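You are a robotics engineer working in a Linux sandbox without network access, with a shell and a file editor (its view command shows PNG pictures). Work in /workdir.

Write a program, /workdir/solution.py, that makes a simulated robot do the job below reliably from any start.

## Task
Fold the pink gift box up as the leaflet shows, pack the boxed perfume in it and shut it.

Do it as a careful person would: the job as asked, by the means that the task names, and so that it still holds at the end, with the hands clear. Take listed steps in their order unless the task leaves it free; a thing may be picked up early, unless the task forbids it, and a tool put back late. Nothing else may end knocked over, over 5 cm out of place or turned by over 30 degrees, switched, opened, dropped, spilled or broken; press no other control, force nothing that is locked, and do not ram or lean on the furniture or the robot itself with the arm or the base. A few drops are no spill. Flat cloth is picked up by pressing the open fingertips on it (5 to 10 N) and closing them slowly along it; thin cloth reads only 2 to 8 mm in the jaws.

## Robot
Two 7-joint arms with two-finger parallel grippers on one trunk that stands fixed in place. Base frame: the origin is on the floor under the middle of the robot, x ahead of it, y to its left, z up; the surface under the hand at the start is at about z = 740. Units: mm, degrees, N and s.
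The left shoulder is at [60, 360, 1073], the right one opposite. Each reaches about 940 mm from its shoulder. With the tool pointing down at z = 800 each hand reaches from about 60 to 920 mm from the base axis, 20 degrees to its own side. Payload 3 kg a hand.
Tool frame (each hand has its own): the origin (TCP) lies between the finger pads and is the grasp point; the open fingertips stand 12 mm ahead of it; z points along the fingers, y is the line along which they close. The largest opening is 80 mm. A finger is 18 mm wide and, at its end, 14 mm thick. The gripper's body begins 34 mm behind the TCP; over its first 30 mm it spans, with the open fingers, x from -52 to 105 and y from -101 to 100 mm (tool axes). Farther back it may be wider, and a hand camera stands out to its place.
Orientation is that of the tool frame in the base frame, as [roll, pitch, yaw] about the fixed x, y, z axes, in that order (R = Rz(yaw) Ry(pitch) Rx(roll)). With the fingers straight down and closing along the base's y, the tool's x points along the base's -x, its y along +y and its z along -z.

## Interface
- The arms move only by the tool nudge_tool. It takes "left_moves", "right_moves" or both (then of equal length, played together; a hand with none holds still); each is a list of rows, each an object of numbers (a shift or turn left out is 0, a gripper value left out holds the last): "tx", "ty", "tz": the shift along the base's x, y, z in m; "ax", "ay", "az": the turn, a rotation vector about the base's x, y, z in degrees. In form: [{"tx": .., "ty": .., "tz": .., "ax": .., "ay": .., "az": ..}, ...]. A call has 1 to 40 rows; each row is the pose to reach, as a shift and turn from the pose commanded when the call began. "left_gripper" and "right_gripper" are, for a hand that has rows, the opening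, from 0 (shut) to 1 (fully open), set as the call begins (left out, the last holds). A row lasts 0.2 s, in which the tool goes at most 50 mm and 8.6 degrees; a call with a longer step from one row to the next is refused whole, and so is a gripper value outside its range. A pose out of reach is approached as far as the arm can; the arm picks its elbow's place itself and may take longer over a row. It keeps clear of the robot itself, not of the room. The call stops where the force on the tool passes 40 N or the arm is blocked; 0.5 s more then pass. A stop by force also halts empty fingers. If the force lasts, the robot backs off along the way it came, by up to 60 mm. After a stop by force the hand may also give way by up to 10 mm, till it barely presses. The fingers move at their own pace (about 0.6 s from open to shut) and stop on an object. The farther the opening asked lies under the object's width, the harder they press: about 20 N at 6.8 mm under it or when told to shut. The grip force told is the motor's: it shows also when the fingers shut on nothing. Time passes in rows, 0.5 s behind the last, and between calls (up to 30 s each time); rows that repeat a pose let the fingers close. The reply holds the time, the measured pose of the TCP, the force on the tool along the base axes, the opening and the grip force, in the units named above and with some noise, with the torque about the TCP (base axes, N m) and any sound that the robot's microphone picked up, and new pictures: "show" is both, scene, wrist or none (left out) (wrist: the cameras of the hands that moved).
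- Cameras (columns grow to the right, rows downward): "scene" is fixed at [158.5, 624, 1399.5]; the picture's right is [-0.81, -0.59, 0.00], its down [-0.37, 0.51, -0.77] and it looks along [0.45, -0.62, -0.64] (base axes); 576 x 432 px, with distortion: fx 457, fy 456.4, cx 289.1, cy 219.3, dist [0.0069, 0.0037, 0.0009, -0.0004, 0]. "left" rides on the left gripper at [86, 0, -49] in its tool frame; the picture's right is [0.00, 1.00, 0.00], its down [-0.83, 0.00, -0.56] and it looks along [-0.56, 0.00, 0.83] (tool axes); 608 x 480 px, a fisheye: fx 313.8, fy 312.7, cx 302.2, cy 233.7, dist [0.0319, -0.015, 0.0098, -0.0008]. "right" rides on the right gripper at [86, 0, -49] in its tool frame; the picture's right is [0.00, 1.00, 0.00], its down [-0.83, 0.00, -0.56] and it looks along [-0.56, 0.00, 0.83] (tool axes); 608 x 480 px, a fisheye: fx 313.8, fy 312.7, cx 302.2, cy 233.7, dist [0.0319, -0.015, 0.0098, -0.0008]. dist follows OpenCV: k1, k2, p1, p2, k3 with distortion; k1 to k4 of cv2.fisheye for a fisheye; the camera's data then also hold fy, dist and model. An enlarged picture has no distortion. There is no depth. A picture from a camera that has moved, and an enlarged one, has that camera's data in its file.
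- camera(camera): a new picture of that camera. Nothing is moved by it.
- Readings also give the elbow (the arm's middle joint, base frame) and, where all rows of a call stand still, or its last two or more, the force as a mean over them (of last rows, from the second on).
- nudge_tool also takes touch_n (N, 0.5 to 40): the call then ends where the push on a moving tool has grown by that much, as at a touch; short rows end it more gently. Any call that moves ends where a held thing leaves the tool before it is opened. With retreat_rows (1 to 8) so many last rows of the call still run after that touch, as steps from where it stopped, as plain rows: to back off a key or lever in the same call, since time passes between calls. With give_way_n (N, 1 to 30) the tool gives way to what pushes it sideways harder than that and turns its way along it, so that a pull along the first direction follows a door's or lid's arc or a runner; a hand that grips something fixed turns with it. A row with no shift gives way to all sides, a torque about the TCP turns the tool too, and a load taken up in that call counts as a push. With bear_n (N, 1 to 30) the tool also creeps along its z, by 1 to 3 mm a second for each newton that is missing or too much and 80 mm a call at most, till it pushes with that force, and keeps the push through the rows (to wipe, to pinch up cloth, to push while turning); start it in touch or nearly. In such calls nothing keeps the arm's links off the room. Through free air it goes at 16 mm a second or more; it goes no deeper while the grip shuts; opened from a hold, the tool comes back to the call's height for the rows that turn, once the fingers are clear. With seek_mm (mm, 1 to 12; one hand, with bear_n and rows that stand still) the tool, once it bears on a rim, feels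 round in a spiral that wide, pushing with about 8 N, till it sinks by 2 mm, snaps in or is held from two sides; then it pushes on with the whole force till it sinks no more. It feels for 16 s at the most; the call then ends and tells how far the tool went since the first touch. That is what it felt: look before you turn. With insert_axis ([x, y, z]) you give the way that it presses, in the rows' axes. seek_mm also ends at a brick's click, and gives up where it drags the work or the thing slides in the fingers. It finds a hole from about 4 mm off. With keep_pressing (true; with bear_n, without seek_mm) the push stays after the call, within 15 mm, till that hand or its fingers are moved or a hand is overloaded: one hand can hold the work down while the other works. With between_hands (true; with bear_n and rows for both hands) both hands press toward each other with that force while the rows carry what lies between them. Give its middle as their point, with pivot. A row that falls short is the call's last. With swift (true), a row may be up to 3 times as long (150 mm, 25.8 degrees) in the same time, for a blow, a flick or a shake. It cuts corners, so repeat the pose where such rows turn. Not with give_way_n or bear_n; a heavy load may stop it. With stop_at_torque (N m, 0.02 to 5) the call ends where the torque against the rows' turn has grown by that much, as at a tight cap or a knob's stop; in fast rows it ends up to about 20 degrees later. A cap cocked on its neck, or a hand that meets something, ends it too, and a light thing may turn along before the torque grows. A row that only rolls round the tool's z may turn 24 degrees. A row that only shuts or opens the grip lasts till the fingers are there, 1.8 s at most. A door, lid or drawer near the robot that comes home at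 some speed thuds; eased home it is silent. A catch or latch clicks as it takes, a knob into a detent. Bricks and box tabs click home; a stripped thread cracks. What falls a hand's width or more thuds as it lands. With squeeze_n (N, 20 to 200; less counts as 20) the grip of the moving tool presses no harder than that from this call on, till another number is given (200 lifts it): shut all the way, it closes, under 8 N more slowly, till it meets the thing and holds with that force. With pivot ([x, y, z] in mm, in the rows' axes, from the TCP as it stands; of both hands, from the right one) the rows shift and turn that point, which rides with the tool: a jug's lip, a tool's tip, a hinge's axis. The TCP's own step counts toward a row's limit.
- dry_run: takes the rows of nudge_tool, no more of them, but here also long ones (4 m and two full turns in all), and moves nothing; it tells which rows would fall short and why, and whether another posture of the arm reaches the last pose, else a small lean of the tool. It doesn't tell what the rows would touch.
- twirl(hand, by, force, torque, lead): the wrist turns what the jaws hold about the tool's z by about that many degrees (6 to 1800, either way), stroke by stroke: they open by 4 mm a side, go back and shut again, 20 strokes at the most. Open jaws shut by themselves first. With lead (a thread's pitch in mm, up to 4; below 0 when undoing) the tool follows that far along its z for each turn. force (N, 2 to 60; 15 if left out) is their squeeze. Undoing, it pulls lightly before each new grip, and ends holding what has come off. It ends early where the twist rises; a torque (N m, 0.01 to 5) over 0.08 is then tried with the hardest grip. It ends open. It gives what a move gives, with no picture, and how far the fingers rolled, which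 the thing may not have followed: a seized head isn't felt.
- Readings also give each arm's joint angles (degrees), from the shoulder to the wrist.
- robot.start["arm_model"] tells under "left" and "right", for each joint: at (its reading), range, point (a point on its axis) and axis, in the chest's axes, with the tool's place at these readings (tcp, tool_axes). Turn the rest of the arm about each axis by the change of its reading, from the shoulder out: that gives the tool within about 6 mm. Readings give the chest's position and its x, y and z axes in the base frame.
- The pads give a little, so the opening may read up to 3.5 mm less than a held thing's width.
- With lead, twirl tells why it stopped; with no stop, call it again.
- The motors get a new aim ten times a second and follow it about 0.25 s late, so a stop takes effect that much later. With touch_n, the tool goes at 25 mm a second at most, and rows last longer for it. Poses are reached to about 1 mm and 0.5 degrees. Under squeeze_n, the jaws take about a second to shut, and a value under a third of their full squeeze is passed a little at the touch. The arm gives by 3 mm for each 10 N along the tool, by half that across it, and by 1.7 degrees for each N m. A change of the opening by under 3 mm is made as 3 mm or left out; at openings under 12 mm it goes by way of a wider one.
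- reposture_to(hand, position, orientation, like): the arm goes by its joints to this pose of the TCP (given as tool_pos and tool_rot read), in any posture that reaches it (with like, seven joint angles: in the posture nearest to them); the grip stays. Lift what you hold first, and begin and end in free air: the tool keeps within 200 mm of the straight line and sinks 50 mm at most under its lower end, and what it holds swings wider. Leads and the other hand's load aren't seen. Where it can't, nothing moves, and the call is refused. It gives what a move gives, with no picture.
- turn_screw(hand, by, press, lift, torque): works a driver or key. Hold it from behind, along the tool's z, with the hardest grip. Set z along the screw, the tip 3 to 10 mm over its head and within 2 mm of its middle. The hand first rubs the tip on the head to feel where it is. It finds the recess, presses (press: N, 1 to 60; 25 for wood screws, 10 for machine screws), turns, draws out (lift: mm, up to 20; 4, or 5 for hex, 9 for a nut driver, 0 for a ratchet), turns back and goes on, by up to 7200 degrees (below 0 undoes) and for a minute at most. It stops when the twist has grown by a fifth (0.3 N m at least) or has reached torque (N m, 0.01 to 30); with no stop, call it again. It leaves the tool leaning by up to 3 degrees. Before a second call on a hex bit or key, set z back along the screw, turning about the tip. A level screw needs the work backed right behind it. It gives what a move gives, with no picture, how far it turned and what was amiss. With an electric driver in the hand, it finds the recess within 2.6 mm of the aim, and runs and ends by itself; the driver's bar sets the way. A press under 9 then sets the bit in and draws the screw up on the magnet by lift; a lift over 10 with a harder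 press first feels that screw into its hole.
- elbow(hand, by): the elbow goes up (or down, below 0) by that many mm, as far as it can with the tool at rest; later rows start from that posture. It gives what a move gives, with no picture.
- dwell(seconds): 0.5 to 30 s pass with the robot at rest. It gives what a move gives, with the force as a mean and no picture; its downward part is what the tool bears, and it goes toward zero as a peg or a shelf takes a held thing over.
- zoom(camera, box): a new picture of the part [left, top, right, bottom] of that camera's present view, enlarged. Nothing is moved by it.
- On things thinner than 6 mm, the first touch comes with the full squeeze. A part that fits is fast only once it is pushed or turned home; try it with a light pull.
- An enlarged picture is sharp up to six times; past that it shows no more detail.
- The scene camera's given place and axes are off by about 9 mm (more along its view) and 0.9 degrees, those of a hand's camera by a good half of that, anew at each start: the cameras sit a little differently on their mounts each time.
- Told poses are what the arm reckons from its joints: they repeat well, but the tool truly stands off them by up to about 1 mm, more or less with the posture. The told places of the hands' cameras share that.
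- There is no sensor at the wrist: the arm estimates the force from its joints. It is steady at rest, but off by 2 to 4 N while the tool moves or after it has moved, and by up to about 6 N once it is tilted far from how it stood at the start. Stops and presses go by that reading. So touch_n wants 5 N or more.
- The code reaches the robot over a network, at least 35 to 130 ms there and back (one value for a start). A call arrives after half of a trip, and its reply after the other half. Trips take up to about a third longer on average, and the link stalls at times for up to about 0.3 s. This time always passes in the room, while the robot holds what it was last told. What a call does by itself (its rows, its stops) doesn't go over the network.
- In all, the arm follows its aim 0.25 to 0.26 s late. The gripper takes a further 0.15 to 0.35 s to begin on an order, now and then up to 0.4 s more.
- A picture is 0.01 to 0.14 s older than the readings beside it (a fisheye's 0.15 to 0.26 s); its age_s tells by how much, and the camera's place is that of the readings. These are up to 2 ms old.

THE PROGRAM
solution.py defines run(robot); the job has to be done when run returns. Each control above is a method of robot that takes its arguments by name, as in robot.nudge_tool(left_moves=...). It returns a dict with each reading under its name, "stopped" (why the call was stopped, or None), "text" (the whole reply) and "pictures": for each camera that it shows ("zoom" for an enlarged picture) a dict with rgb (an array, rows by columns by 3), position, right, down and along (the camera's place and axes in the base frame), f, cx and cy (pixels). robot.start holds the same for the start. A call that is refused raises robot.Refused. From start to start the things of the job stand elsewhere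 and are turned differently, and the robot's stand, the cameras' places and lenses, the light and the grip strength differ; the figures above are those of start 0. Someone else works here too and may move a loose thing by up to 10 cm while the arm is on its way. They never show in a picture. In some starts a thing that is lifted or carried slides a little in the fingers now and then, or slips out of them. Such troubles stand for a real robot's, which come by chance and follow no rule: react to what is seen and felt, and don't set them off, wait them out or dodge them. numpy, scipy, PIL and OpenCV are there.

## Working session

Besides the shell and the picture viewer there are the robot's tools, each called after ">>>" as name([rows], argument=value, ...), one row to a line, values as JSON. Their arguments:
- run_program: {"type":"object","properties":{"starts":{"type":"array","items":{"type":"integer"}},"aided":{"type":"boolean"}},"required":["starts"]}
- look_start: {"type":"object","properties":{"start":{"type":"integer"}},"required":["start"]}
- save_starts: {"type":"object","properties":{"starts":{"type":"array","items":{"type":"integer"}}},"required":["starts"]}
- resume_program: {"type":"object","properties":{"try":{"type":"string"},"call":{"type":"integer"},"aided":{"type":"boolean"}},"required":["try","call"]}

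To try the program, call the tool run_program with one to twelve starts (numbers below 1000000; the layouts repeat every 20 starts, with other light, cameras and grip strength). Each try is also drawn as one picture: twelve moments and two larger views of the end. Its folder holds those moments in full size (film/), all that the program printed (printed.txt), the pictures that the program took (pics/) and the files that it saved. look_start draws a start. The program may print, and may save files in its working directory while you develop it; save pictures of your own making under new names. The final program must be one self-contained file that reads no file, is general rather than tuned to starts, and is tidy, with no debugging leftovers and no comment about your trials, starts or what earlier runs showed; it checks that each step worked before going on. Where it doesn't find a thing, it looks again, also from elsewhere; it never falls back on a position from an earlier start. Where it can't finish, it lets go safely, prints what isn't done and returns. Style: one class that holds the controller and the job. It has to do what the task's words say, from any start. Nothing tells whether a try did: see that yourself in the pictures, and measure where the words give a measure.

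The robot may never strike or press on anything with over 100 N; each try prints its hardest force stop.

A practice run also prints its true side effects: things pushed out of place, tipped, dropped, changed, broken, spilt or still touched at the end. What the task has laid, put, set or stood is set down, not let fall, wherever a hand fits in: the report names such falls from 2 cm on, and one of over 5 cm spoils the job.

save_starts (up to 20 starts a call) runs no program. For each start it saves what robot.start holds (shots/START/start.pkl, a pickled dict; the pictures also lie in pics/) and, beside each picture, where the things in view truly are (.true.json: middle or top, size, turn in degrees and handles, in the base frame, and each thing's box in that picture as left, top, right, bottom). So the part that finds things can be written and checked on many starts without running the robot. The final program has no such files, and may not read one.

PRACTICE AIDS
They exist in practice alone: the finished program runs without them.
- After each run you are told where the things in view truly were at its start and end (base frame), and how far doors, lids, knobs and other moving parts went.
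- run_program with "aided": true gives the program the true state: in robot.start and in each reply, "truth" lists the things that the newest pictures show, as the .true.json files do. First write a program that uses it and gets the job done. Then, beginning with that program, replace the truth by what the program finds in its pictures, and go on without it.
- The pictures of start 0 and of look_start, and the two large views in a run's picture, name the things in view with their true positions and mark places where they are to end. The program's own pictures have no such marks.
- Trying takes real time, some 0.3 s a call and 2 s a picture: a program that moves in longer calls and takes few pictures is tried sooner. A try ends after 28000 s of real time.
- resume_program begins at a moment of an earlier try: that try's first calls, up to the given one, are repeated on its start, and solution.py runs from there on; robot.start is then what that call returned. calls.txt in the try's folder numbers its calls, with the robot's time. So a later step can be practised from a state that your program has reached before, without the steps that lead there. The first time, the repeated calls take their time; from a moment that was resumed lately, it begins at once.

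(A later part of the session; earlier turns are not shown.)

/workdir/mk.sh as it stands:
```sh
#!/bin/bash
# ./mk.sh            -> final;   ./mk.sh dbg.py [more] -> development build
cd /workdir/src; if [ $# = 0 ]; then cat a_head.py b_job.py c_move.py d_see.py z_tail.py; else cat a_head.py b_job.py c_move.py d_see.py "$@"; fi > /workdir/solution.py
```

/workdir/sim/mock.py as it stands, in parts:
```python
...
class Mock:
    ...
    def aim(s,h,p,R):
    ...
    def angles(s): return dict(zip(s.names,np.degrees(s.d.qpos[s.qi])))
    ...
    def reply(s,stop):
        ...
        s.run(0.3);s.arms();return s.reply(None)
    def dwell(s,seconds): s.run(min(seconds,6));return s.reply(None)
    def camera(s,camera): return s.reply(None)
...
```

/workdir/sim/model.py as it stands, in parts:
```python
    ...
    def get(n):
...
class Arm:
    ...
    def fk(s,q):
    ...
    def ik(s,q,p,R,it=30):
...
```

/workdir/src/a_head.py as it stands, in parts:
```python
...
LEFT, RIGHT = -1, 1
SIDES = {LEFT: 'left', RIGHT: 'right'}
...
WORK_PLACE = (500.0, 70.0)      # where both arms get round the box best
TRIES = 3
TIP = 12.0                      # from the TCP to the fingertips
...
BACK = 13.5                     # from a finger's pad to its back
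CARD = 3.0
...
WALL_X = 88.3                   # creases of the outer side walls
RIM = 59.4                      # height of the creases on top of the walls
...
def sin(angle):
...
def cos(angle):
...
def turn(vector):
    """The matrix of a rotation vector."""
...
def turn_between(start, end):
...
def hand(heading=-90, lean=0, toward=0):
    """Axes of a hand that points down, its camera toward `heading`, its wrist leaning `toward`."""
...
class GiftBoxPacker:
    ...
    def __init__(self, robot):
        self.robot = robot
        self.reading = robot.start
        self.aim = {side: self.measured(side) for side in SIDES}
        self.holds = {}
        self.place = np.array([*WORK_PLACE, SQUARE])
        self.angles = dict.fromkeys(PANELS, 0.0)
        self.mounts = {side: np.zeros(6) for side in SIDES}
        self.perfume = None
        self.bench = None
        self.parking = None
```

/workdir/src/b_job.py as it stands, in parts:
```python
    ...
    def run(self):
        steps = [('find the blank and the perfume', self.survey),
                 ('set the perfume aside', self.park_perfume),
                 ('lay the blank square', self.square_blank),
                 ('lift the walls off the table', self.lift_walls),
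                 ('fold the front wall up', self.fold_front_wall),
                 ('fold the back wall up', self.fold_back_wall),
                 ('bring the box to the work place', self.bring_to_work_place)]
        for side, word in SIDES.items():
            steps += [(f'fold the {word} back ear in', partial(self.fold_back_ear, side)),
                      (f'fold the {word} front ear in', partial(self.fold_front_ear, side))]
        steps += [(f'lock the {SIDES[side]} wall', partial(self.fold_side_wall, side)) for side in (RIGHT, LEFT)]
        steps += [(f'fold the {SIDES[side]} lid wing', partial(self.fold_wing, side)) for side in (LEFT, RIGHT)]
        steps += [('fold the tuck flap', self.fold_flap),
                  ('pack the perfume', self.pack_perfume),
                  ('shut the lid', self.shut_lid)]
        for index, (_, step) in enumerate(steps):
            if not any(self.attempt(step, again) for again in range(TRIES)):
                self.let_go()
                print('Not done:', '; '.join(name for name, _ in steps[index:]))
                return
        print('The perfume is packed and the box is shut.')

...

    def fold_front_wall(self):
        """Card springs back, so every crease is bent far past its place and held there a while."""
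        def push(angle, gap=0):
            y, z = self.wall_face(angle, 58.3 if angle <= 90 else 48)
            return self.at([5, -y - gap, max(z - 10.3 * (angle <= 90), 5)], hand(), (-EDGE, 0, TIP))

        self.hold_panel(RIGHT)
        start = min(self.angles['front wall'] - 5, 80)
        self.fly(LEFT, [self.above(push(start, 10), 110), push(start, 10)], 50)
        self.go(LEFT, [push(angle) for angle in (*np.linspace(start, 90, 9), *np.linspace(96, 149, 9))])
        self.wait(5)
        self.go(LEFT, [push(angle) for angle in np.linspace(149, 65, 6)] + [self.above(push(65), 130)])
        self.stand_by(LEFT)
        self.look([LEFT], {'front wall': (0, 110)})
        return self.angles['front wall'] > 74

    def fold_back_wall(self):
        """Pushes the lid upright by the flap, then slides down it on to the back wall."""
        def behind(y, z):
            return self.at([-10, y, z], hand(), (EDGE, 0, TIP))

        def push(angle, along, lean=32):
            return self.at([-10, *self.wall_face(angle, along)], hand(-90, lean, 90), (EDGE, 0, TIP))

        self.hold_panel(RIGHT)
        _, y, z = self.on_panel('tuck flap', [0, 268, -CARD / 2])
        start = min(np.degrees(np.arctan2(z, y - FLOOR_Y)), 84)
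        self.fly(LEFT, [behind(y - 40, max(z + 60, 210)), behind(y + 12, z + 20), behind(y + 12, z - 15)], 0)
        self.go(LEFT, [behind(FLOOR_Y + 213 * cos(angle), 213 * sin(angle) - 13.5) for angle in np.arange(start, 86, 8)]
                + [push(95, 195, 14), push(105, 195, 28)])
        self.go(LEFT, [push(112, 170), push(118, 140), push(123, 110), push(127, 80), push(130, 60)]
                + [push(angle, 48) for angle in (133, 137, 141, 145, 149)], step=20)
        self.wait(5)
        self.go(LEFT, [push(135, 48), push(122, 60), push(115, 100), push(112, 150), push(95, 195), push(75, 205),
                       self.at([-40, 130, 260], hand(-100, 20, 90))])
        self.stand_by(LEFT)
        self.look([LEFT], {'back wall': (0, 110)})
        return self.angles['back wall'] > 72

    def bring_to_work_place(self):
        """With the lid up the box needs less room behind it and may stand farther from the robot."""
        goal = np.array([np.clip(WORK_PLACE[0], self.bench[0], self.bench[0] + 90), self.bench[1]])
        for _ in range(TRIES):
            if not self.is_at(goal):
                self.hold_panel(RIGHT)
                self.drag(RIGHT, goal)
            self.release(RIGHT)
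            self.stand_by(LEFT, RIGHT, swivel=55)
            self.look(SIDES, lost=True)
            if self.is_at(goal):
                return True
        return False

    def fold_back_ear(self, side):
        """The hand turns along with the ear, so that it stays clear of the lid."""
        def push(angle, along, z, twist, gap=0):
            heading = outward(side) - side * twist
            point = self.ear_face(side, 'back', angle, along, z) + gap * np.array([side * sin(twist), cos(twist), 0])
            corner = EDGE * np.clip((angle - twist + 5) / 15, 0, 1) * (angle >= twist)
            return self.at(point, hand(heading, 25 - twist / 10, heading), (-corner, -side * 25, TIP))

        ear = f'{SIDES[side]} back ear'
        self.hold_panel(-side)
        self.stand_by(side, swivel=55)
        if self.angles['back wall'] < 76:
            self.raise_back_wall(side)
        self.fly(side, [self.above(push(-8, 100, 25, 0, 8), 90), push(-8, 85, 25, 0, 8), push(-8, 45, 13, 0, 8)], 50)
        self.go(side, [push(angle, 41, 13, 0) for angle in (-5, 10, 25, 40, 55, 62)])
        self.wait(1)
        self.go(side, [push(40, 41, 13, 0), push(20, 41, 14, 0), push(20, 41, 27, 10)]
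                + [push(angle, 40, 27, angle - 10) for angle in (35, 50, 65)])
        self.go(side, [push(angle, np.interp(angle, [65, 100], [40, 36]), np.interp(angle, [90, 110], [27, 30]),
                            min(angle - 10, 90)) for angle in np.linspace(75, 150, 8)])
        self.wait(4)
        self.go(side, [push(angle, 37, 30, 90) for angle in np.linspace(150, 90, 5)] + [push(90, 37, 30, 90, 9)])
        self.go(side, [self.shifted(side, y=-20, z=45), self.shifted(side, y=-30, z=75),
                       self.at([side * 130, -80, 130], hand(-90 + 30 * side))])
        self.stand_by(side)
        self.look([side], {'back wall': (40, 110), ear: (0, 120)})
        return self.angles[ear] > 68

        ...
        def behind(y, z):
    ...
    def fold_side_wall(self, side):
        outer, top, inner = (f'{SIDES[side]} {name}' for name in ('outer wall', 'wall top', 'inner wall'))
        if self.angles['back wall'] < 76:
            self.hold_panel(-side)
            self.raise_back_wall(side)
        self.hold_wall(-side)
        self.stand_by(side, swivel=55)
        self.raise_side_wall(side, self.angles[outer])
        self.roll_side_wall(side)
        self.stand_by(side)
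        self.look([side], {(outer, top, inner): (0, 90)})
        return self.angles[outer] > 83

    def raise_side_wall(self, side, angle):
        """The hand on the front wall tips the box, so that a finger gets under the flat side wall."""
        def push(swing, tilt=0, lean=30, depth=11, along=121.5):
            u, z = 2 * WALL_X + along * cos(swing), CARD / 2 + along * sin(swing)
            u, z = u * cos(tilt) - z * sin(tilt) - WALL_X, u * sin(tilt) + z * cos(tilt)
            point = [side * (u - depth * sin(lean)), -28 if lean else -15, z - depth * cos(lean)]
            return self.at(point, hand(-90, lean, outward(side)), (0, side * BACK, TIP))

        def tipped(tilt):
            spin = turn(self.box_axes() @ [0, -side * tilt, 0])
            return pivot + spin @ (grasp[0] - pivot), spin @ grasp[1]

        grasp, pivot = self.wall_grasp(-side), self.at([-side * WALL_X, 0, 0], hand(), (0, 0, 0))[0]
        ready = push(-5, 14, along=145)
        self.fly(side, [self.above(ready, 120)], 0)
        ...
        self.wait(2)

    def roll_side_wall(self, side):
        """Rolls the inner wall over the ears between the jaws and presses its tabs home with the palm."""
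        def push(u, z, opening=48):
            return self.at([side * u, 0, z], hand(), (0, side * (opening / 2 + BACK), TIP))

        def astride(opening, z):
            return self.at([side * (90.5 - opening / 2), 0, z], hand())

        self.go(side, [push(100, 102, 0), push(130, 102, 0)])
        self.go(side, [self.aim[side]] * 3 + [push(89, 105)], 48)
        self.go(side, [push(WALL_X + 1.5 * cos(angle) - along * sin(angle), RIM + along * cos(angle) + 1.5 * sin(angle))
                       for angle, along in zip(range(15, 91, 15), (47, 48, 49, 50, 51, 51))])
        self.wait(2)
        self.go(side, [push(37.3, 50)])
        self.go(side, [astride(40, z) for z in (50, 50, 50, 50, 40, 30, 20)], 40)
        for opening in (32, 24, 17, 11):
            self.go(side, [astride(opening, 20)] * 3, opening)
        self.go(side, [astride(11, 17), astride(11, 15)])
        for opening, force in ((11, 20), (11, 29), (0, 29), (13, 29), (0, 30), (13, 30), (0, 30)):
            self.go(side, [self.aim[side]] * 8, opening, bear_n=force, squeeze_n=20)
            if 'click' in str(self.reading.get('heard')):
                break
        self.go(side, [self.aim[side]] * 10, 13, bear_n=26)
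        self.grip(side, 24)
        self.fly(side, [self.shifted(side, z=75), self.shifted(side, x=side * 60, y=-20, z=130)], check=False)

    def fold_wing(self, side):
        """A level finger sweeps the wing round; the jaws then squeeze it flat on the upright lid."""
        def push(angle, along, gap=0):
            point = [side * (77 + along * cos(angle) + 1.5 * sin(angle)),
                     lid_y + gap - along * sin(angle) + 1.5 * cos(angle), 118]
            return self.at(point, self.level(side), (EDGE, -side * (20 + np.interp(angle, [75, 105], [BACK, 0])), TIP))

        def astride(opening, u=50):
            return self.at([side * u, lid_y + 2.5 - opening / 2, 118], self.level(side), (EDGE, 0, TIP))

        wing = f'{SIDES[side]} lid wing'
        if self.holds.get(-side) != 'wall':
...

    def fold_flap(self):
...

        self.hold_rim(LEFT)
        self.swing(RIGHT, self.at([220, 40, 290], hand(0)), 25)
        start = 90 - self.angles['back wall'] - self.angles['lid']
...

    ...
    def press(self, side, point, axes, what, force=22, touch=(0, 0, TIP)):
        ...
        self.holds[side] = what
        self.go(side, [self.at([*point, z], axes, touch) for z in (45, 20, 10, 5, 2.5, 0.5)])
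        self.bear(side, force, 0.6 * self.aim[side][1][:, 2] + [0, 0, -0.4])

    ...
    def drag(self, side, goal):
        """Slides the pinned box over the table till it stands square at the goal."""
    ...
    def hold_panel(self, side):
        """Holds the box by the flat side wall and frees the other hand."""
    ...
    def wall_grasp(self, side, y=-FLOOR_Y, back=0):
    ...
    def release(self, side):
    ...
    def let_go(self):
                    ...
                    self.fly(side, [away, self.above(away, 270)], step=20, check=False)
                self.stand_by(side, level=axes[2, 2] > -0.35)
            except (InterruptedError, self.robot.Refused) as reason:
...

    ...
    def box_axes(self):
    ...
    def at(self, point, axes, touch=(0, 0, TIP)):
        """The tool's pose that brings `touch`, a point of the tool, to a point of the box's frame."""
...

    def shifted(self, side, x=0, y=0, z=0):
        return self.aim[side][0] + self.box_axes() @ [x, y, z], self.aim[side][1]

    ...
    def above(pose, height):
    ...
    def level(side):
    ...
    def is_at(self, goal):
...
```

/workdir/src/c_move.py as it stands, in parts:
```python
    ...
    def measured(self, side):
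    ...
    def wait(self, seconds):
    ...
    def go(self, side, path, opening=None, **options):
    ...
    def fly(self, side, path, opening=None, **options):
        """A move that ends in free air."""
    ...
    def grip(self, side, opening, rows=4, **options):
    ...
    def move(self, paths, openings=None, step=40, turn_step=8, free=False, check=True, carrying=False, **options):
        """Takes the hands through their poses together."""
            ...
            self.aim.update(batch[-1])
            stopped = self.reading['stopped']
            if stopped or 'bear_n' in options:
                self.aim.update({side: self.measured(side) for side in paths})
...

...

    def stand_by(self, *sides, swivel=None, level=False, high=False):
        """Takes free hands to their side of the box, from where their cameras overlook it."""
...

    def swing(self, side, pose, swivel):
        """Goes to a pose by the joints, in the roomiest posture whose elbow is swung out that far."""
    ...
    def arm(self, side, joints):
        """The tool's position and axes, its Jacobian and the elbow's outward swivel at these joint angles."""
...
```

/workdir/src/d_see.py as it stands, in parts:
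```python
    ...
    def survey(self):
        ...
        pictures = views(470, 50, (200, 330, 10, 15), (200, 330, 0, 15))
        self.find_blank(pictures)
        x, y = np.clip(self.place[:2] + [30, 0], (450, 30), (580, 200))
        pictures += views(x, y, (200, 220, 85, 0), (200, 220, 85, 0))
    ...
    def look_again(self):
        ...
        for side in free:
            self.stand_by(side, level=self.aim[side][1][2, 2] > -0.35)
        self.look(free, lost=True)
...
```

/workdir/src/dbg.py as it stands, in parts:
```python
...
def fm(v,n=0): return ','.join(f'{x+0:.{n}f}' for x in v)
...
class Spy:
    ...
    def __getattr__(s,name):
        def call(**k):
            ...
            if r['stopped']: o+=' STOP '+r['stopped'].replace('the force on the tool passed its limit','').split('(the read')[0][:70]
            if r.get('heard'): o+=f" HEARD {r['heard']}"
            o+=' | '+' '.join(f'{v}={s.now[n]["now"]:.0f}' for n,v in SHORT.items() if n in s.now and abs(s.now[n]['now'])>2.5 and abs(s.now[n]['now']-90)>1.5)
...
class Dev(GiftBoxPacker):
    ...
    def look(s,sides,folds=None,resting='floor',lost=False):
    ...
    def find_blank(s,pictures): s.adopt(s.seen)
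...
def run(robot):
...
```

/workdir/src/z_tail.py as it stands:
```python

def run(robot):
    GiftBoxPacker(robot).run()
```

```bash
cd /workdir && python - <<'E'
p='src/b_job.py';s=open(p).read()
def rep(a,b):
    global s
    assert s.count(a)==1,(s.count(a),a);s=s.replace(a,b)
def between(a,b,new):
    global s
    s=s[:s.index(a)]+new+s[s.index(b):]
rep("""                 ('fold the front wall up', self.fold_front_wall),
                 ('fold the back wall up', self.fold_back_wall),
                 ('bring the box to the work place', self.bring_to_work_place)]""","""                 ('bring the box to the work place', self.bring_to_work_place),
                 ('fold the front wall up', self.fold_front_wall),
                 ('fold the back wall up', self.fold_back_wall)]""")
a=s.index("    def bring_to_work_place(self):");b=s.index("    def fold_back_ear(self, side):");blk=s[a:b];s=s[:a]+s[b:]
blk='''    def bring_to_work_place(self):
        """With its walls off the table the blank needs less room in front and behind."""
        goal = np.array([np.clip(WORK_PLACE[0], self.bench[0] - 45, self.bench[0] + 65), self.bench[1]])
        for _ in range(TRIES):
            if self.is_at(goal):
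                return True
            self.hold_panel(RIGHT)
            self.drag(RIGHT, goal)
            self.release(RIGHT)
            self.stand_by(LEFT, RIGHT)
            self.look(SIDES, lost=True)
        return False

'''
rep("    def fold_front_wall(self):",blk+"    def fold_front_wall(self):")
rep("self.at([5, -y - gap,","self.at([-10, -y - gap,")
rep("""push(112, 150), push(95, 195), push(75, 205),
                       self.at([-40, 130, 260], hand(-100, 20, 90))])""","""push(112, 150), push(100, 185, 24),
                       push(88, 195, 12), push(76, 200, 0), self.at([-40, 115, 240], hand(-100))])""")
rep("for z in (45, 20, 10, 5, 2.5, 0.5)])","for z in (45, 20, 10, 5, 2.5, 0.5, CARD - force / 4.5)])")
rep("""        self.raise_side_wall(side, self.angles[outer])
        self.roll_side_wall(side)
""","""        if self.angles[inner] < 30:
            self.raise_side_wall(side)
            self.roll_side_wall(side)
        else:
            self.right_side_wall(side, 95 - self.angles[outer])
        self.lock_side_wall(side)
""")
rep("def raise_side_wall(self, side, angle):","def raise_side_wall(self, side):")
rep("""        def tipped(tilt):
            spin = turn(self.box_axes() @ [0, -side * tilt, 0])
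            return pivot + spin @ (grasp[0] - pivot), spin @ grasp[1]

        grasp, pivot = self.wall_grasp(-side), self.at([-side * WALL_X, 0, 0], hand(), (0, 0, 0))[0]
""","""        def tipped(tilt):
            return self.tipped_out(-side, self.wall_grasp(-side), tilt)

""")
between("    def roll_side_wall(self, side):","    def fold_wing(self, side):",'''    def roll_side_wall(self, side):
        """Bends the inner wall in over the ears with the back of a finger."""
        def push(u, z, opening=48):
            return self.at([side * u, 0, z], hand(), (0, side * (opening / 2 + BACK), TIP))

        self.go(side, [push(100, 102, 0), push(130, 102, 0)])
        self.go(side, [self.aim[side]] * 3 + [push(89, 105)], 48)
        self.go(side, [push(WALL_X + 1.5 * cos(angle) - along * sin(angle), RIM + along * cos(angle) + 1.5 * sin(angle))
                       for angle, along in zip(range(15, 91, 15), (47, 48, 49, 50, 51, 51))])
        self.wait(2)
        self.go(side, [push(37.3, 50)])

    def right_side_wall(self, side, tilt):
        """Takes up again a side wall that has been rolled and has sprung back."""
        ready = [self.tipped_out(side, self.astride(side, 48, z), tilt) for z in (85, 50)]
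        self.fly(side, [self.above(ready[0], 130), ready[0]], 48)
        self.go(side, [self.tipped_out(side, self.astride(side, 48, 50), angle) for angle in np.linspace(tilt, 0, 7)], step=12)

    def lock_side_wall(self, side):
        """The jaws bring the inner wall's tabs over their slots and the palm presses them home."""
        self.go(side, [self.astride(side, 40, z) for z in (50, 50, 50, 50, 40, 30, 21)], 40)
        for opening in (32, 24, 17):
            self.go(side, [self.astride(side, opening, 21)] * 3, opening)
        self.clicks = 0
        for opening, force in ((8, 20), (0, 27), (8, 29), (4, 29)):
            self.go(side, [self.astride(side, 10, 21)])
            self.grip(side, opening, squeeze_n=20)
            self.go(side, [self.astride(side, 10, z) for z in (18, 16, 14.5)])
            self.go(side, [self.aim[side]] * 8, bear_n=force)
            if self.clicks:
                break
        self.grip(side, 13)
        self.go(side, [self.aim[side]] * 8, bear_n=25)
        self.grip(side, 24)
        self.fly(side, [self.shifted(side, z=75), self.shifted(side, x=side * 60, y=-20, z=130)], check=False)

''')
rep("""    def shifted(self, side, x=0""",'''    def astride(self, side, opening, z):
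        """Jaws over a side wall, the outer pad on its outside."""
        return self.at([side * (WALL_X + 2 - opening / 2), 0, z], hand())

    def tipped_out(self, side, pose, angle):
        """A pose swung outward about the foot of a side wall."""
        foot = self.at([side * WALL_X, 0, 0], hand(), (0, 0, 0))[0]
        spin = turn(self.box_axes() @ [0, side * angle, 0])
        return foot + spin @ (pose[0] - foot), spin @ pose[1]

    def shifted(self, side, x=0''')
rep("self.swing(RIGHT, self.at([220, 40, 290], hand(0)), 25)","self.stand_by(RIGHT, swivel=30)\n        self.fly(RIGHT, [self.at([200, 20, 270], hand(0))])")
open(p,'w').write(s)

p='src/c_move.py';s=open(p).read()
between("    def stand_by(","    def swing(",'''    def stand_by(self, *sides, swivel=45, level=False, high=False):
        """Takes free hands to their side of the box, from where their cameras overlook it."""
        paths = {}
        for side in sides:
            pose = (self.at([side * 240, 0, 200], self.level(side)) if level else
                    self.at([side * (90 if high else 200), -20, 220], hand(-90 + 65 * side)))
            position, axes = self.aim[side] = self.measured(side)
            if level != self.is_level(side):
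                clear = self.at([side * 250, -20, 290], hand())[0]
                self.fly(side, [(clear, axes)])
                self.swing(side, (clear, pose[1]), 10 if level else swivel)
            if np.linalg.norm(position - pose[0]) > 15 or np.linalg.norm(turn_between(axes, pose[1])) > 8:
                paths[side] = [pose, pose]
        if paths:
            self.move(paths, dict.fromkeys(paths, 80), free=True)
        for side in sides:
            now = self.arm(side, self.reading[f'{SIDES[side]}_joint angles'])[3]
            if not level and abs(now - swivel) > 15:
                self.reading = self.robot.elbow(hand=SIDES[side], by=250 * (cos(swivel) - cos(now)))

    def is_level(self, side):
        return self.aim[side][1][2, 2] > -0.35

''')
rep("""            stopped = self.reading['stopped']
""","""            self.clicks += str(self.reading.get('heard')).count('click')
            stopped = self.reading['stopped']
""")
open(p,'w').write(s)
p='src/b_job.py';s=open(p).read()
rep("level=axes[2, 2] > -0.35","level=self.is_level(side)")
s=s.replace(", swivel=55)",")")
open(p,'w').write(s)
p='src/c_move.py';s=open(p).read();rep("swivel=45,","swivel=50,");rep("abs(now - swivel) > 15","abs(now - swivel) > 18");open(p,'w').write(s)
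p='src/a_head.py';s=open(p).read();rep("        self.holds = {}\n","        self.holds = {}\n        self.clicks = 0\n");open(p,'w').write(s)
p='src/d_see.py';s=open(p).read()
rep("level=self.aim[side][1][2, 2] > -0.35","level=self.is_level(side)")
rep("""        self.find_blank(pictures)
""","""        for side in SIDES:
            self.swing(side, self.aim[side], 45)
        self.find_blank(pictures)
""")
open(p,'w').write(s)
p='src/dbg.py';s=open(p).read()
rep("""            if r.get('heard')""","""            if name=='elbow': o+=f" by={k['by']:.0f} q={fm(r[k['hand']+'_joint angles'])}"
            if 'short' in r['text'] or 'reach' in r['text'].split('clock')[0]: o+=' TEXT '+r['text'].split('clock')[0][:300]
            if r.get('heard')""")
open(p,'w').write(s)
p='sim/mock.py';s=open(p).read()
rep("    def dwell(s,seconds)","""    def elbow(s,hand,by):
        a=s.arm[hand];q=s.q[hand];P=s.pose(hand);ez=lambda q:a.fk(q)[2][3][2];z=ez(q)+by
        for _ in range(80):
            c=[a.ik(q+d,*P)[0] for d in 1.5*np.vstack([np.eye(7)[:3],-np.eye(7)[:3]])];b=min(c,key=lambda x:abs(ez(x)-z))
            if abs(ez(b)-z)>=abs(ez(q)-z): break
            q=b
        s.q[hand]=q;s.run(1);return s.reply(None)
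    def dwell(s,seconds)""")
open(p,'w').write(s)
E
sed -n 53,72p sim/model.py; (timeout 560 python sim/full.py 13 > /tmp/m13.txt 2>&1 &) ; timeout 560 python sim/full.py 17 > /tmp/m17.txt 2>&1; cut -c1-200 /tmp/m17.txt | head -90
```

```text
    def __init__(s,m,chest=(0,0,1073)):
        s.at=A(m['at']);s.rng=A(m['range']);s.pt=A(m['point'])+chest;s.ax=A(m['axis']);s.ax/=np.linalg.norm(s.ax,axis=1)[:,None]
        s.tcp=A(m['tcp'])+chest;u,_,v=np.linalg.svd(A(m['tool_axes']).T);s.R=u@v
    def fk(s,q):
        R=np.eye(3);t=np.zeros(3);P=[];X=[];rs=Rot.from_rotvec(s.ax*np.radians(q-s.at)[:,None]).as_matrix()
        for i in range(7):
            P.append(R@s.pt[i]+t);X.append(R@s.ax[i]);t=t+R@(s.pt[i]-rs[i]@s.pt[i]);R=R@rs[i]
        return R@s.tcp+t,R@s.R,A(P),A(X)
    def ik(s,q,p,R,it=30):
        q=A(q,float).copy();lo,hi=s.rng.T
        for k in range(it):
            p0,R0,P,X=s.fk(q);e=np.r_[(p-p0)/300,Rot.from_matrix(R@R0.T).as_rotvec()]
            J=np.vstack([np.cross(X,p0-P).T/300,X.T]);Ji=J.T@np.linalg.inv(J@J.T+1e-4*np.eye(6))
            g=np.radians(np.clip(lo+18-q,0,None)-np.clip(q-hi+18,0,None))*0.3
            dq=Ji@e+(np.eye(7)-Ji@J)@g*(k<it-4)
            q=np.clip(q+np.degrees(dq)*min(1,0.3/(np.abs(dq).max()+1e-9)),lo,hi)
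            if np.linalg.norm(e)<3e-4 and np.abs(dq).max()<2e-3: break
        p0,R0,_,_=s.fk(q)
        return q,np.linalg.norm(p-p0),np.degrees(np.linalg.norm(Rot.from_matrix(R@R0.T).as_rotvec()))
    def capsules(s,q):
    !! 28 release:593 {'near right pad/base': 3, 'near right tip/base': 3}
    !! 36 release:593 {'near right pad/base': 3, 'near right tip/base': 3}
    !! 52 release:593 {'near right pad/front wall': 0, 'near right tip/front wall': 0}
    !! 58 release:593 {'near right pad/base': 1, 'near right tip/base': 0, 'near right tip/right outer wall': 5}
    !! 68 release:593 {'near right pad/right inner wall': 1, 'near right tip/right inner wall': 1}
    !! 86 fold_back_wall:268 {'touch tuck flap / left camera': ''}
    !! 96 fold_back_ear:287 {'near left pad/left back ear': 3}
    !! 106 fold_front_ear:311 {'near left shank/left front ear': 2}
    !! 117 release:593 {'near right pad/right inner wall': 1, 'near right tip/right inner wall': 1}
    !! 120 fold_back_ear:287 {'near right pad/right outer wall': 0}
    !! 130 fold_front_ear:311 {'near right shank/right front ear': 2}
    !! 138 release:593 {'near left pad/left inner wall': 1, 'near left tip/left inner wall': 1}
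    !! 142 hold_wall:555 {'near left pad/front wall': 0}
    !! 156 roll_side_wall:384 {'arms close': (24, 10, 7)}
    !! 164 lock_side_wall:402 {'touch right wall top / right body': ''}
    !! 172 lock_side_wall:408 {'near right pad/right outer wall': 0}
    !! 194 roll_side_wall:384 {'arms close': (24, 7, 10)}
    !! 207 lock_side_wall:405 {'touch left wall top / left body': ''}
    !! 210 lock_side_wall:408 {'near left housing/lid': 0}
    !! 217 fold_wing:426 {'touch right cable / right lid wing': '', 'touch right lid wing / right body': '', 'touch lid / right body': ''}
    !! 218 fold_wing:426 {'touch right cable / right lid wing': ''}
    !! 225 hold_rim:573 {'near left pad/left lid wing': 6}
    !! 228 release:587 {'touch right wall top / right body': ''}
    !! 229 release:588 {'near right pad/right inner wall': 6, 'near right tip/right inner wall': 6}
    !! 264 pack_perfume:467 {'touch lid / right body': ''}
    !! 271 raise_lid:494 {'arms close': (17, 9, 7)}
    !! 284 tuck_lid:516 {'near right pad/lid': 0, 'near right tip/lid': 0, 'near right tip/tuck flap': 0, 'near right pad/tuck flap': 6}
    !! 285 release:590 {'near left pad/left lid wing': 0, 'near left pad/lid': 3, 'near left tip/lid': 4, 'near left tip/left lid wing': 3}
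FAILED shut_lid 0 call 290
    !! 293 hold_rim:573 {'near left pad/lid': 6, 'near left pad/left lid wing': 4, 'near left tip/left lid wing': 5}
    !! 305 tuck_lid:516 {'near right pad/lid': 0, 'near right tip/lid': 0, 'near right tip/tuck flap': 3}
    !! 306 release:590 {'near left pad/left lid wing': 2, 'near left pad/lid': 3, 'near left tip/lid': 4, 'near left tip/left lid wing': 3}
FAILED shut_lid 1 call 311
    !! 314 hold_rim:573 {'near left pad/lid': 6, 'near left pad/left lid wing': 4, 'near left tip/left lid wing': 5}
    !! 326 tuck_lid:516 {'near right pad/lid': 0, 'near right tip/lid': 0, 'near right tip/tuck flap': 3}
    !! 327 release:590 {'near left pad/left lid wing': 2, 'near left pad/lid': 3, 'near left tip/lid': 4, 'near left tip/left lid wing': 3}
FAILED shut_lid 2 call 332
Not done: shut the lid
```

```bash
cd /workdir && grep -v "near\|touch" /tmp/m13.txt | cut -c1-200; grep -h "by=\|   q" /tmp/mock13/log.txt | cut -c1-130; ./mk.sh dbg.py
```

```text
    !! 69 fold_front_wall:243 {'arms close': (9, 7, 4)}
    !! 72 fold_front_wall:246 {'arms close': (-18, 7, 4)}
    !! 85 raise_back_wall:328 {'arms close': (21, 1, 1)}
    !! 88 raise_back_wall:331 {'arms close': (6, 1, 1)}
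    !! 98 fold_back_ear:295 {'arms close': (-19, 4, 4)}
    !! 125 fold_back_ear:292 {'arms close': (4, 4, 8)}
    !! 127 fold_back_ear:295 {'arms close': (3, 4, 8)}
    !! 157 raise_side_wall:370 {'arms close': (13, 4, 4)}
    !! 159 roll_side_wall:379 {'arms close': (23, 4, 4)}
    !! 161 roll_side_wall:381 {'arms close': (-18, 4, 4)}
    !! 163 roll_side_wall:384 {'arms close': (-19, 4, 4)}
    !! 179 lock_side_wall:408 {'arms close': (-11, 4, 4)}
    !! 199 raise_side_wall:370 {'arms close': (8, 4, 4)}
    !! 201 roll_side_wall:379 {'arms close': (24, 4, 4)}
    !! 203 roll_side_wall:381 {'arms close': (-17, 4, 4)}
    !! 205 roll_side_wall:384 {'arms close': (-19, 4, 4)}
    !! 221 lock_side_wall:408 {'arms close': (-13, 4, 4)}
    !! 285 raise_lid:494 {'arms close': (17, 9, 7)}
FAILED shut_lid 0 call 306
FAILED shut_lid 1 call 330
FAILED shut_lid 2 call 354
Not done: shut the lid
   q l -80,47,93,152,-64,54,50 sw=47 r -48,46,84,139,-61,55,64 sw=46 place 387,72,-86
   q l -80,47,93,152,-64,54,50 sw=47 r -88,52,90,149,-68,58,-35 sw=52 place 387,72,-86
   q l -105,67,109,150,-62,79,-29 sw=67 r -11,42,62,118,-49,51,80 sw=36 place 413,71,-90
[52] stand_by:771 t=86 R p=200,-20,232 o=80 F=0,0,0 by=-89 q=-21,-30,57,152,33,51,-53 | F=24 B=36 | d=-1,-1,0
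   q l -105,50,118,157,-50,63,-14 sw=47 r -21,-30,57,152,33,51,-53 sw=-26 place 413,67,-92
[62] stand_by:771 t=98 R p=200,-20,232 o=80 F=0,0,0 by=-81 q=-54,-45,81,138,52,63,-72 | F=25 B=36 | d=0,-5,0
   q l -96,44,109,148,-49,61,-16 sw=44 r -54,-45,81,138,52,63,-72 sw=-46 place 475,70,-90
[74] stand_by:771 t=122 L p=-200,-20,232 o=80 F=0,0,0 R p=185,1,15 o=66 F=2,2,22 by=-83 q=-55,-41,69,149,46,58,-86 | F=85 B=36 lfe
   q l -55,-41,69,149,46,58,-86 sw=-40 r -87,-50,126,131,73,40,-107 sw=-40 place 477,69,-90
[82] stand_by:771 t=143 L p=-200,-20,232 o=80 F=0,0,0 R p=183,-1,15 o=66 F=-2,-1,22 by=-47 q=-60,-48,72,148,52,64,-91 | F=80 B=74 
   q l -60,-48,72,148,52,64,-91 sw=-48 r -87,-50,126,131,73,40,-107 sw=-40 place 473,70,-89
[84] stand_by:771 t=144 L p=-200,-13,232 o=80 F=0,0,0 R p=184,0,15 o=66 F=-2,-0,22 by=-7 q=-61,-50,73,147,53,65,-92 | F=80 B=73 lf
[90] stand_by:771 t=158 L p=-200,-20,232 o=80 F=0,0,0 R p=184,0,15 o=66 F=-2,-0,22 by=-6 q=-59,-50,72,149,53,65,-91 | F=73 B=72 lf
[101] stand_by:771 t=179 L p=-200,-20,232 o=80 F=0,0,0 R p=184,0,15 o=66 F=-1,1,22 by=-76 q=-58,-47,71,149,51,63,-89 | F=80 B=80 l
   q l -58,-47,71,149,51,63,-89 sw=-47 r -87,-50,126,131,73,40,-107 sw=-40 place 474,70,-89
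[103] stand_by:771 t=180 L p=-200,-20,232 o=80 F=0,0,0 R p=184,-0,15 o=66 F=-1,1,22 by=-11 q=-59,-50,71,149,53,65,-91 | F=80 B=80 
[111] stand_by:771 t=198 L p=-200,-20,232 o=80 F=0,0,0 R p=184,-0,15 o=66 F=-1,-1,22 by=-30 q=-59,-49,71,149,53,64,-90 | F=77 B=81
   q l -59,-49,71,149,53,64,-90 sw=-49 r -87,-50,126,131,73,40,-107 sw=-40 place 475,70,-90
[118] stand_by:771 t=208 L p=-184,-0,15 o=66 F=-0,-0,22 R p=200,-20,232 o=80 F=0,0,0 by=-25 q=-54,-48,80,139,53,65,-73 | F=77 B=80
[120] stand_by:771 t=209 L p=-184,-0,15 o=66 F=-0,-0,22 R p=200,-20,232 o=80 F=0,0,0 by=-3 q=-54,-49,80,139,54,66,-74 | F=77 B=80 
[130] stand_by:771 t=230 L p=-184,0,15 o=66 F=-1,1,22 R p=200,-20,232 o=80 F=0,0,0 by=-72 q=-53,-46,80,139,52,64,-72 | F=79 B=81 l
   q l -99,-45,126,141,78,36,-128 sw=-37 r -53,-46,80,139,52,64,-72 sw=-47 place 475,70,-90
[132] stand_by:771 t=231 L p=-184,-0,15 o=66 F=-1,0,22 R p=200,-20,232 o=80 F=0,0,0 by=-10 q=-54,-48,80,139,54,66,-74 | F=79 B=81 
[140] stand_by:771 t=249 L p=-184,-0,15 o=66 F=-0,-1,22 R p=200,-20,232 o=80 F=0,0,0 by=-13 q=-54,-48,80,139,54,65,-73 | F=77 B=80
   q l -99,-45,126,141,78,36,-128 sw=-37 r -54,-48,80,139,54,65,-73 sw=-49 place 476,70,-89
[144] stand_by:771 t=253 R p=200,-22,232 o=80 F=0,0,0 by=-2 q=-54,-49,80,139,54,66,-74 | F=77 B=80 lfe=88 rfe=88 lbe=84 rbe=83 | d
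[145] stand_by:771 t=254 L p=-200,-20,232 o=80 F=0,0,0 by=-22 q=-60,-49,72,148,53,65,-91 | F=77 B=80 lfe=88 rfe=88 lbe=84 rbe=83 |
[151] stand_by:771 t=259 L p=-53,-54,44 o=3 F=0,-0,0 R p=200,-22,232 o=80 F=0,0,0 by=-0 q=-54,-49,80,139,54,66,-74 | B=79 lfe=88 r
[181] stand_by:771 t=307 L p=-53,-53,41 o=3 F=-1,3,15 R p=200,-20,232 o=80 F=0,0,0 by=-40 q=-54,-47,80,138,53,65,-73 | B=86 lfe=88
   q l -85,-37,121,145,101,49,-137 sw=-32 r -54,-47,80,138,53,65,-73 sw=-48 place 477,70,-89
[186] stand_by:771 t=313 L p=-200,-20,232 o=80 F=0,0,0 by=-30 q=-60,-49,72,148,53,64,-90 | F=86 B=86 lfe=88 lbe=84 | d=0,0,-0
[187] stand_by:771 t=314 R p=199,-23,232 o=80 F=0,0,0 by=-5 q=-55,-48,80,138,54,66,-74 | F=86 B=86 lfe=88 lbe=84 | d=0,0,-0
[193] stand_by:771 t=319 L p=-200,-21,232 o=80 F=0,0,0 R p=53,-54,44 o=3 F=0,-0,0 by=-5 q=-60,-50,72,148,53,65,-91 | B=87 lfe=88 l
[223] stand_by:771 t=367 L p=-200,-20,232 o=80 F=0,0,0 R p=53,-53,41 o=3 F=-0,3,15 by=-46 q=-60,-48,72,148,52,64,-90 | B=87 | d=-1
   q l -60,-48,72,148,52,64,-90 sw=-48 r -77,-46,124,131,102,48,-120 sw=-38 place 480,71,-90
   q l -140,-29,117,137,78,110,20 sw=-26 r -77,-46,124,131,102,48,-119 sw=-38 place 479,70,-90
[243] stand_by:771 t=401 L p=-94,-7,72 o=58 F=0,2,20 R p=200,-20,232 o=80 F=0,0,0 by=-28 q=-55,-48,80,138,53,65,-73 | F=87 B=86 lw
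   q l -134,-42,138,137,104,103,14 sw=-29 r -128,-16,126,144,90,91,26 sw=-13 place 479,70,-90
[269] stand_by:771 t=451 L p=-94,-10,72 o=58 F=0,-6,20 R p=200,-20,232 o=80 F=0,0,0 by=-85 q=-53,-40,80,139,47,59,-69 | F=86 B=88 
   q l -134,-42,138,138,104,103,14 sw=-29 r -53,-40,80,139,47,59,-69 sw=-40 place 478,70,-90
[281] stand_by:771 t=468 L p=-94,-8,72 o=58 F=0,-5,20 R p=90,-20,232 o=80 F=0,0,0 by=-73 q=-57,-46,90,126,52,66,-60 | F=86 B=87 LI
   q l -134,-42,138,138,104,103,14 sw=-29 r -57,-46,90,126,52,66,-60 sw=-48 place 478,70,-90
[289] stand_by:771 t=482 L p=-94,-8,72 o=58 F=-0,-5,20 R p=200,-20,232 o=80 F=0,0,0 by=-20 q=-55,-48,80,138,54,65,-74 | F=86 B=86 
[303] stand_by:771 t=506 R p=200,-20,232 o=80 F=0,0,0 by=-12 q=-55,-48,80,138,54,66,-74 | F=83 B=87 LID=45 TUCK=72 lw=92 rw=93 | d
   q l -140,-28,116,137,78,110,20 sw=-25 r -55,-48,80,138,54,66,-74 sw=-50 place 478,70,-90
[307] stand_by:771 t=509 R p=200,-20,232 o=80 F=0,0,0 by=-2 q=-55,-49,80,138,54,66,-74 | F=83 B=87 LID=45 TUCK=72 lw=92 rw=93 | d=
[313] stand_by:771 t=515 L p=-94,-8,72 o=58 F=0,0,20 R p=200,-20,232 o=80 F=0,0,0 by=-0 q=-55,-49,80,138,54,66,-74 | F=83 B=87 LID
[327] stand_by:771 t=538 R p=200,-20,232 o=80 F=0,0,0 by=-4 q=-55,-48,80,138,54,66,-74 | F=83 B=87 LID=46 TUCK=72 lw=92 rw=93 | d=
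   q l -140,-29,116,137,78,110,20 sw=-26 r -55,-48,80,138,54,66,-74 sw=-50 place 478,70,-90
[331] stand_by:771 t=541 R p=200,-20,232 o=80 F=0,0,0 by=-1 q=-55,-49,80,138,54,66,-74 | F=83 B=87 LID=46 TUCK=72 lw=92 rw=93 | d=
[337] stand_by:771 t=548 L p=-94,-8,72 o=58 F=0,0,20 R p=200,-20,232 o=80 F=0,0,0 by=-0 q=-55,-49,80,138,54,66,-74 | F=83 B=87 LID
[351] stand_by:771 t=571 R p=200,-20,232 o=80 F=0,0,0 by=-5 q=-55,-48,80,138,54,66,-74 | F=83 B=87 LID=46 TUCK=72 lw=92 rw=93 | d=
   q l -140,-29,116,137,78,110,20 sw=-26 r -55,-48,80,138,54,66,-74 sw=-50 place 478,70,-90
[358] stand_by:771 t=579 R p=200,-20,232 o=80 F=0,0,0 by=-1 q=-55,-49,81,138,54,66,-74 | F=83 B=87 LID=46 TUCK=72 lw=92 rw=93 | d=
```

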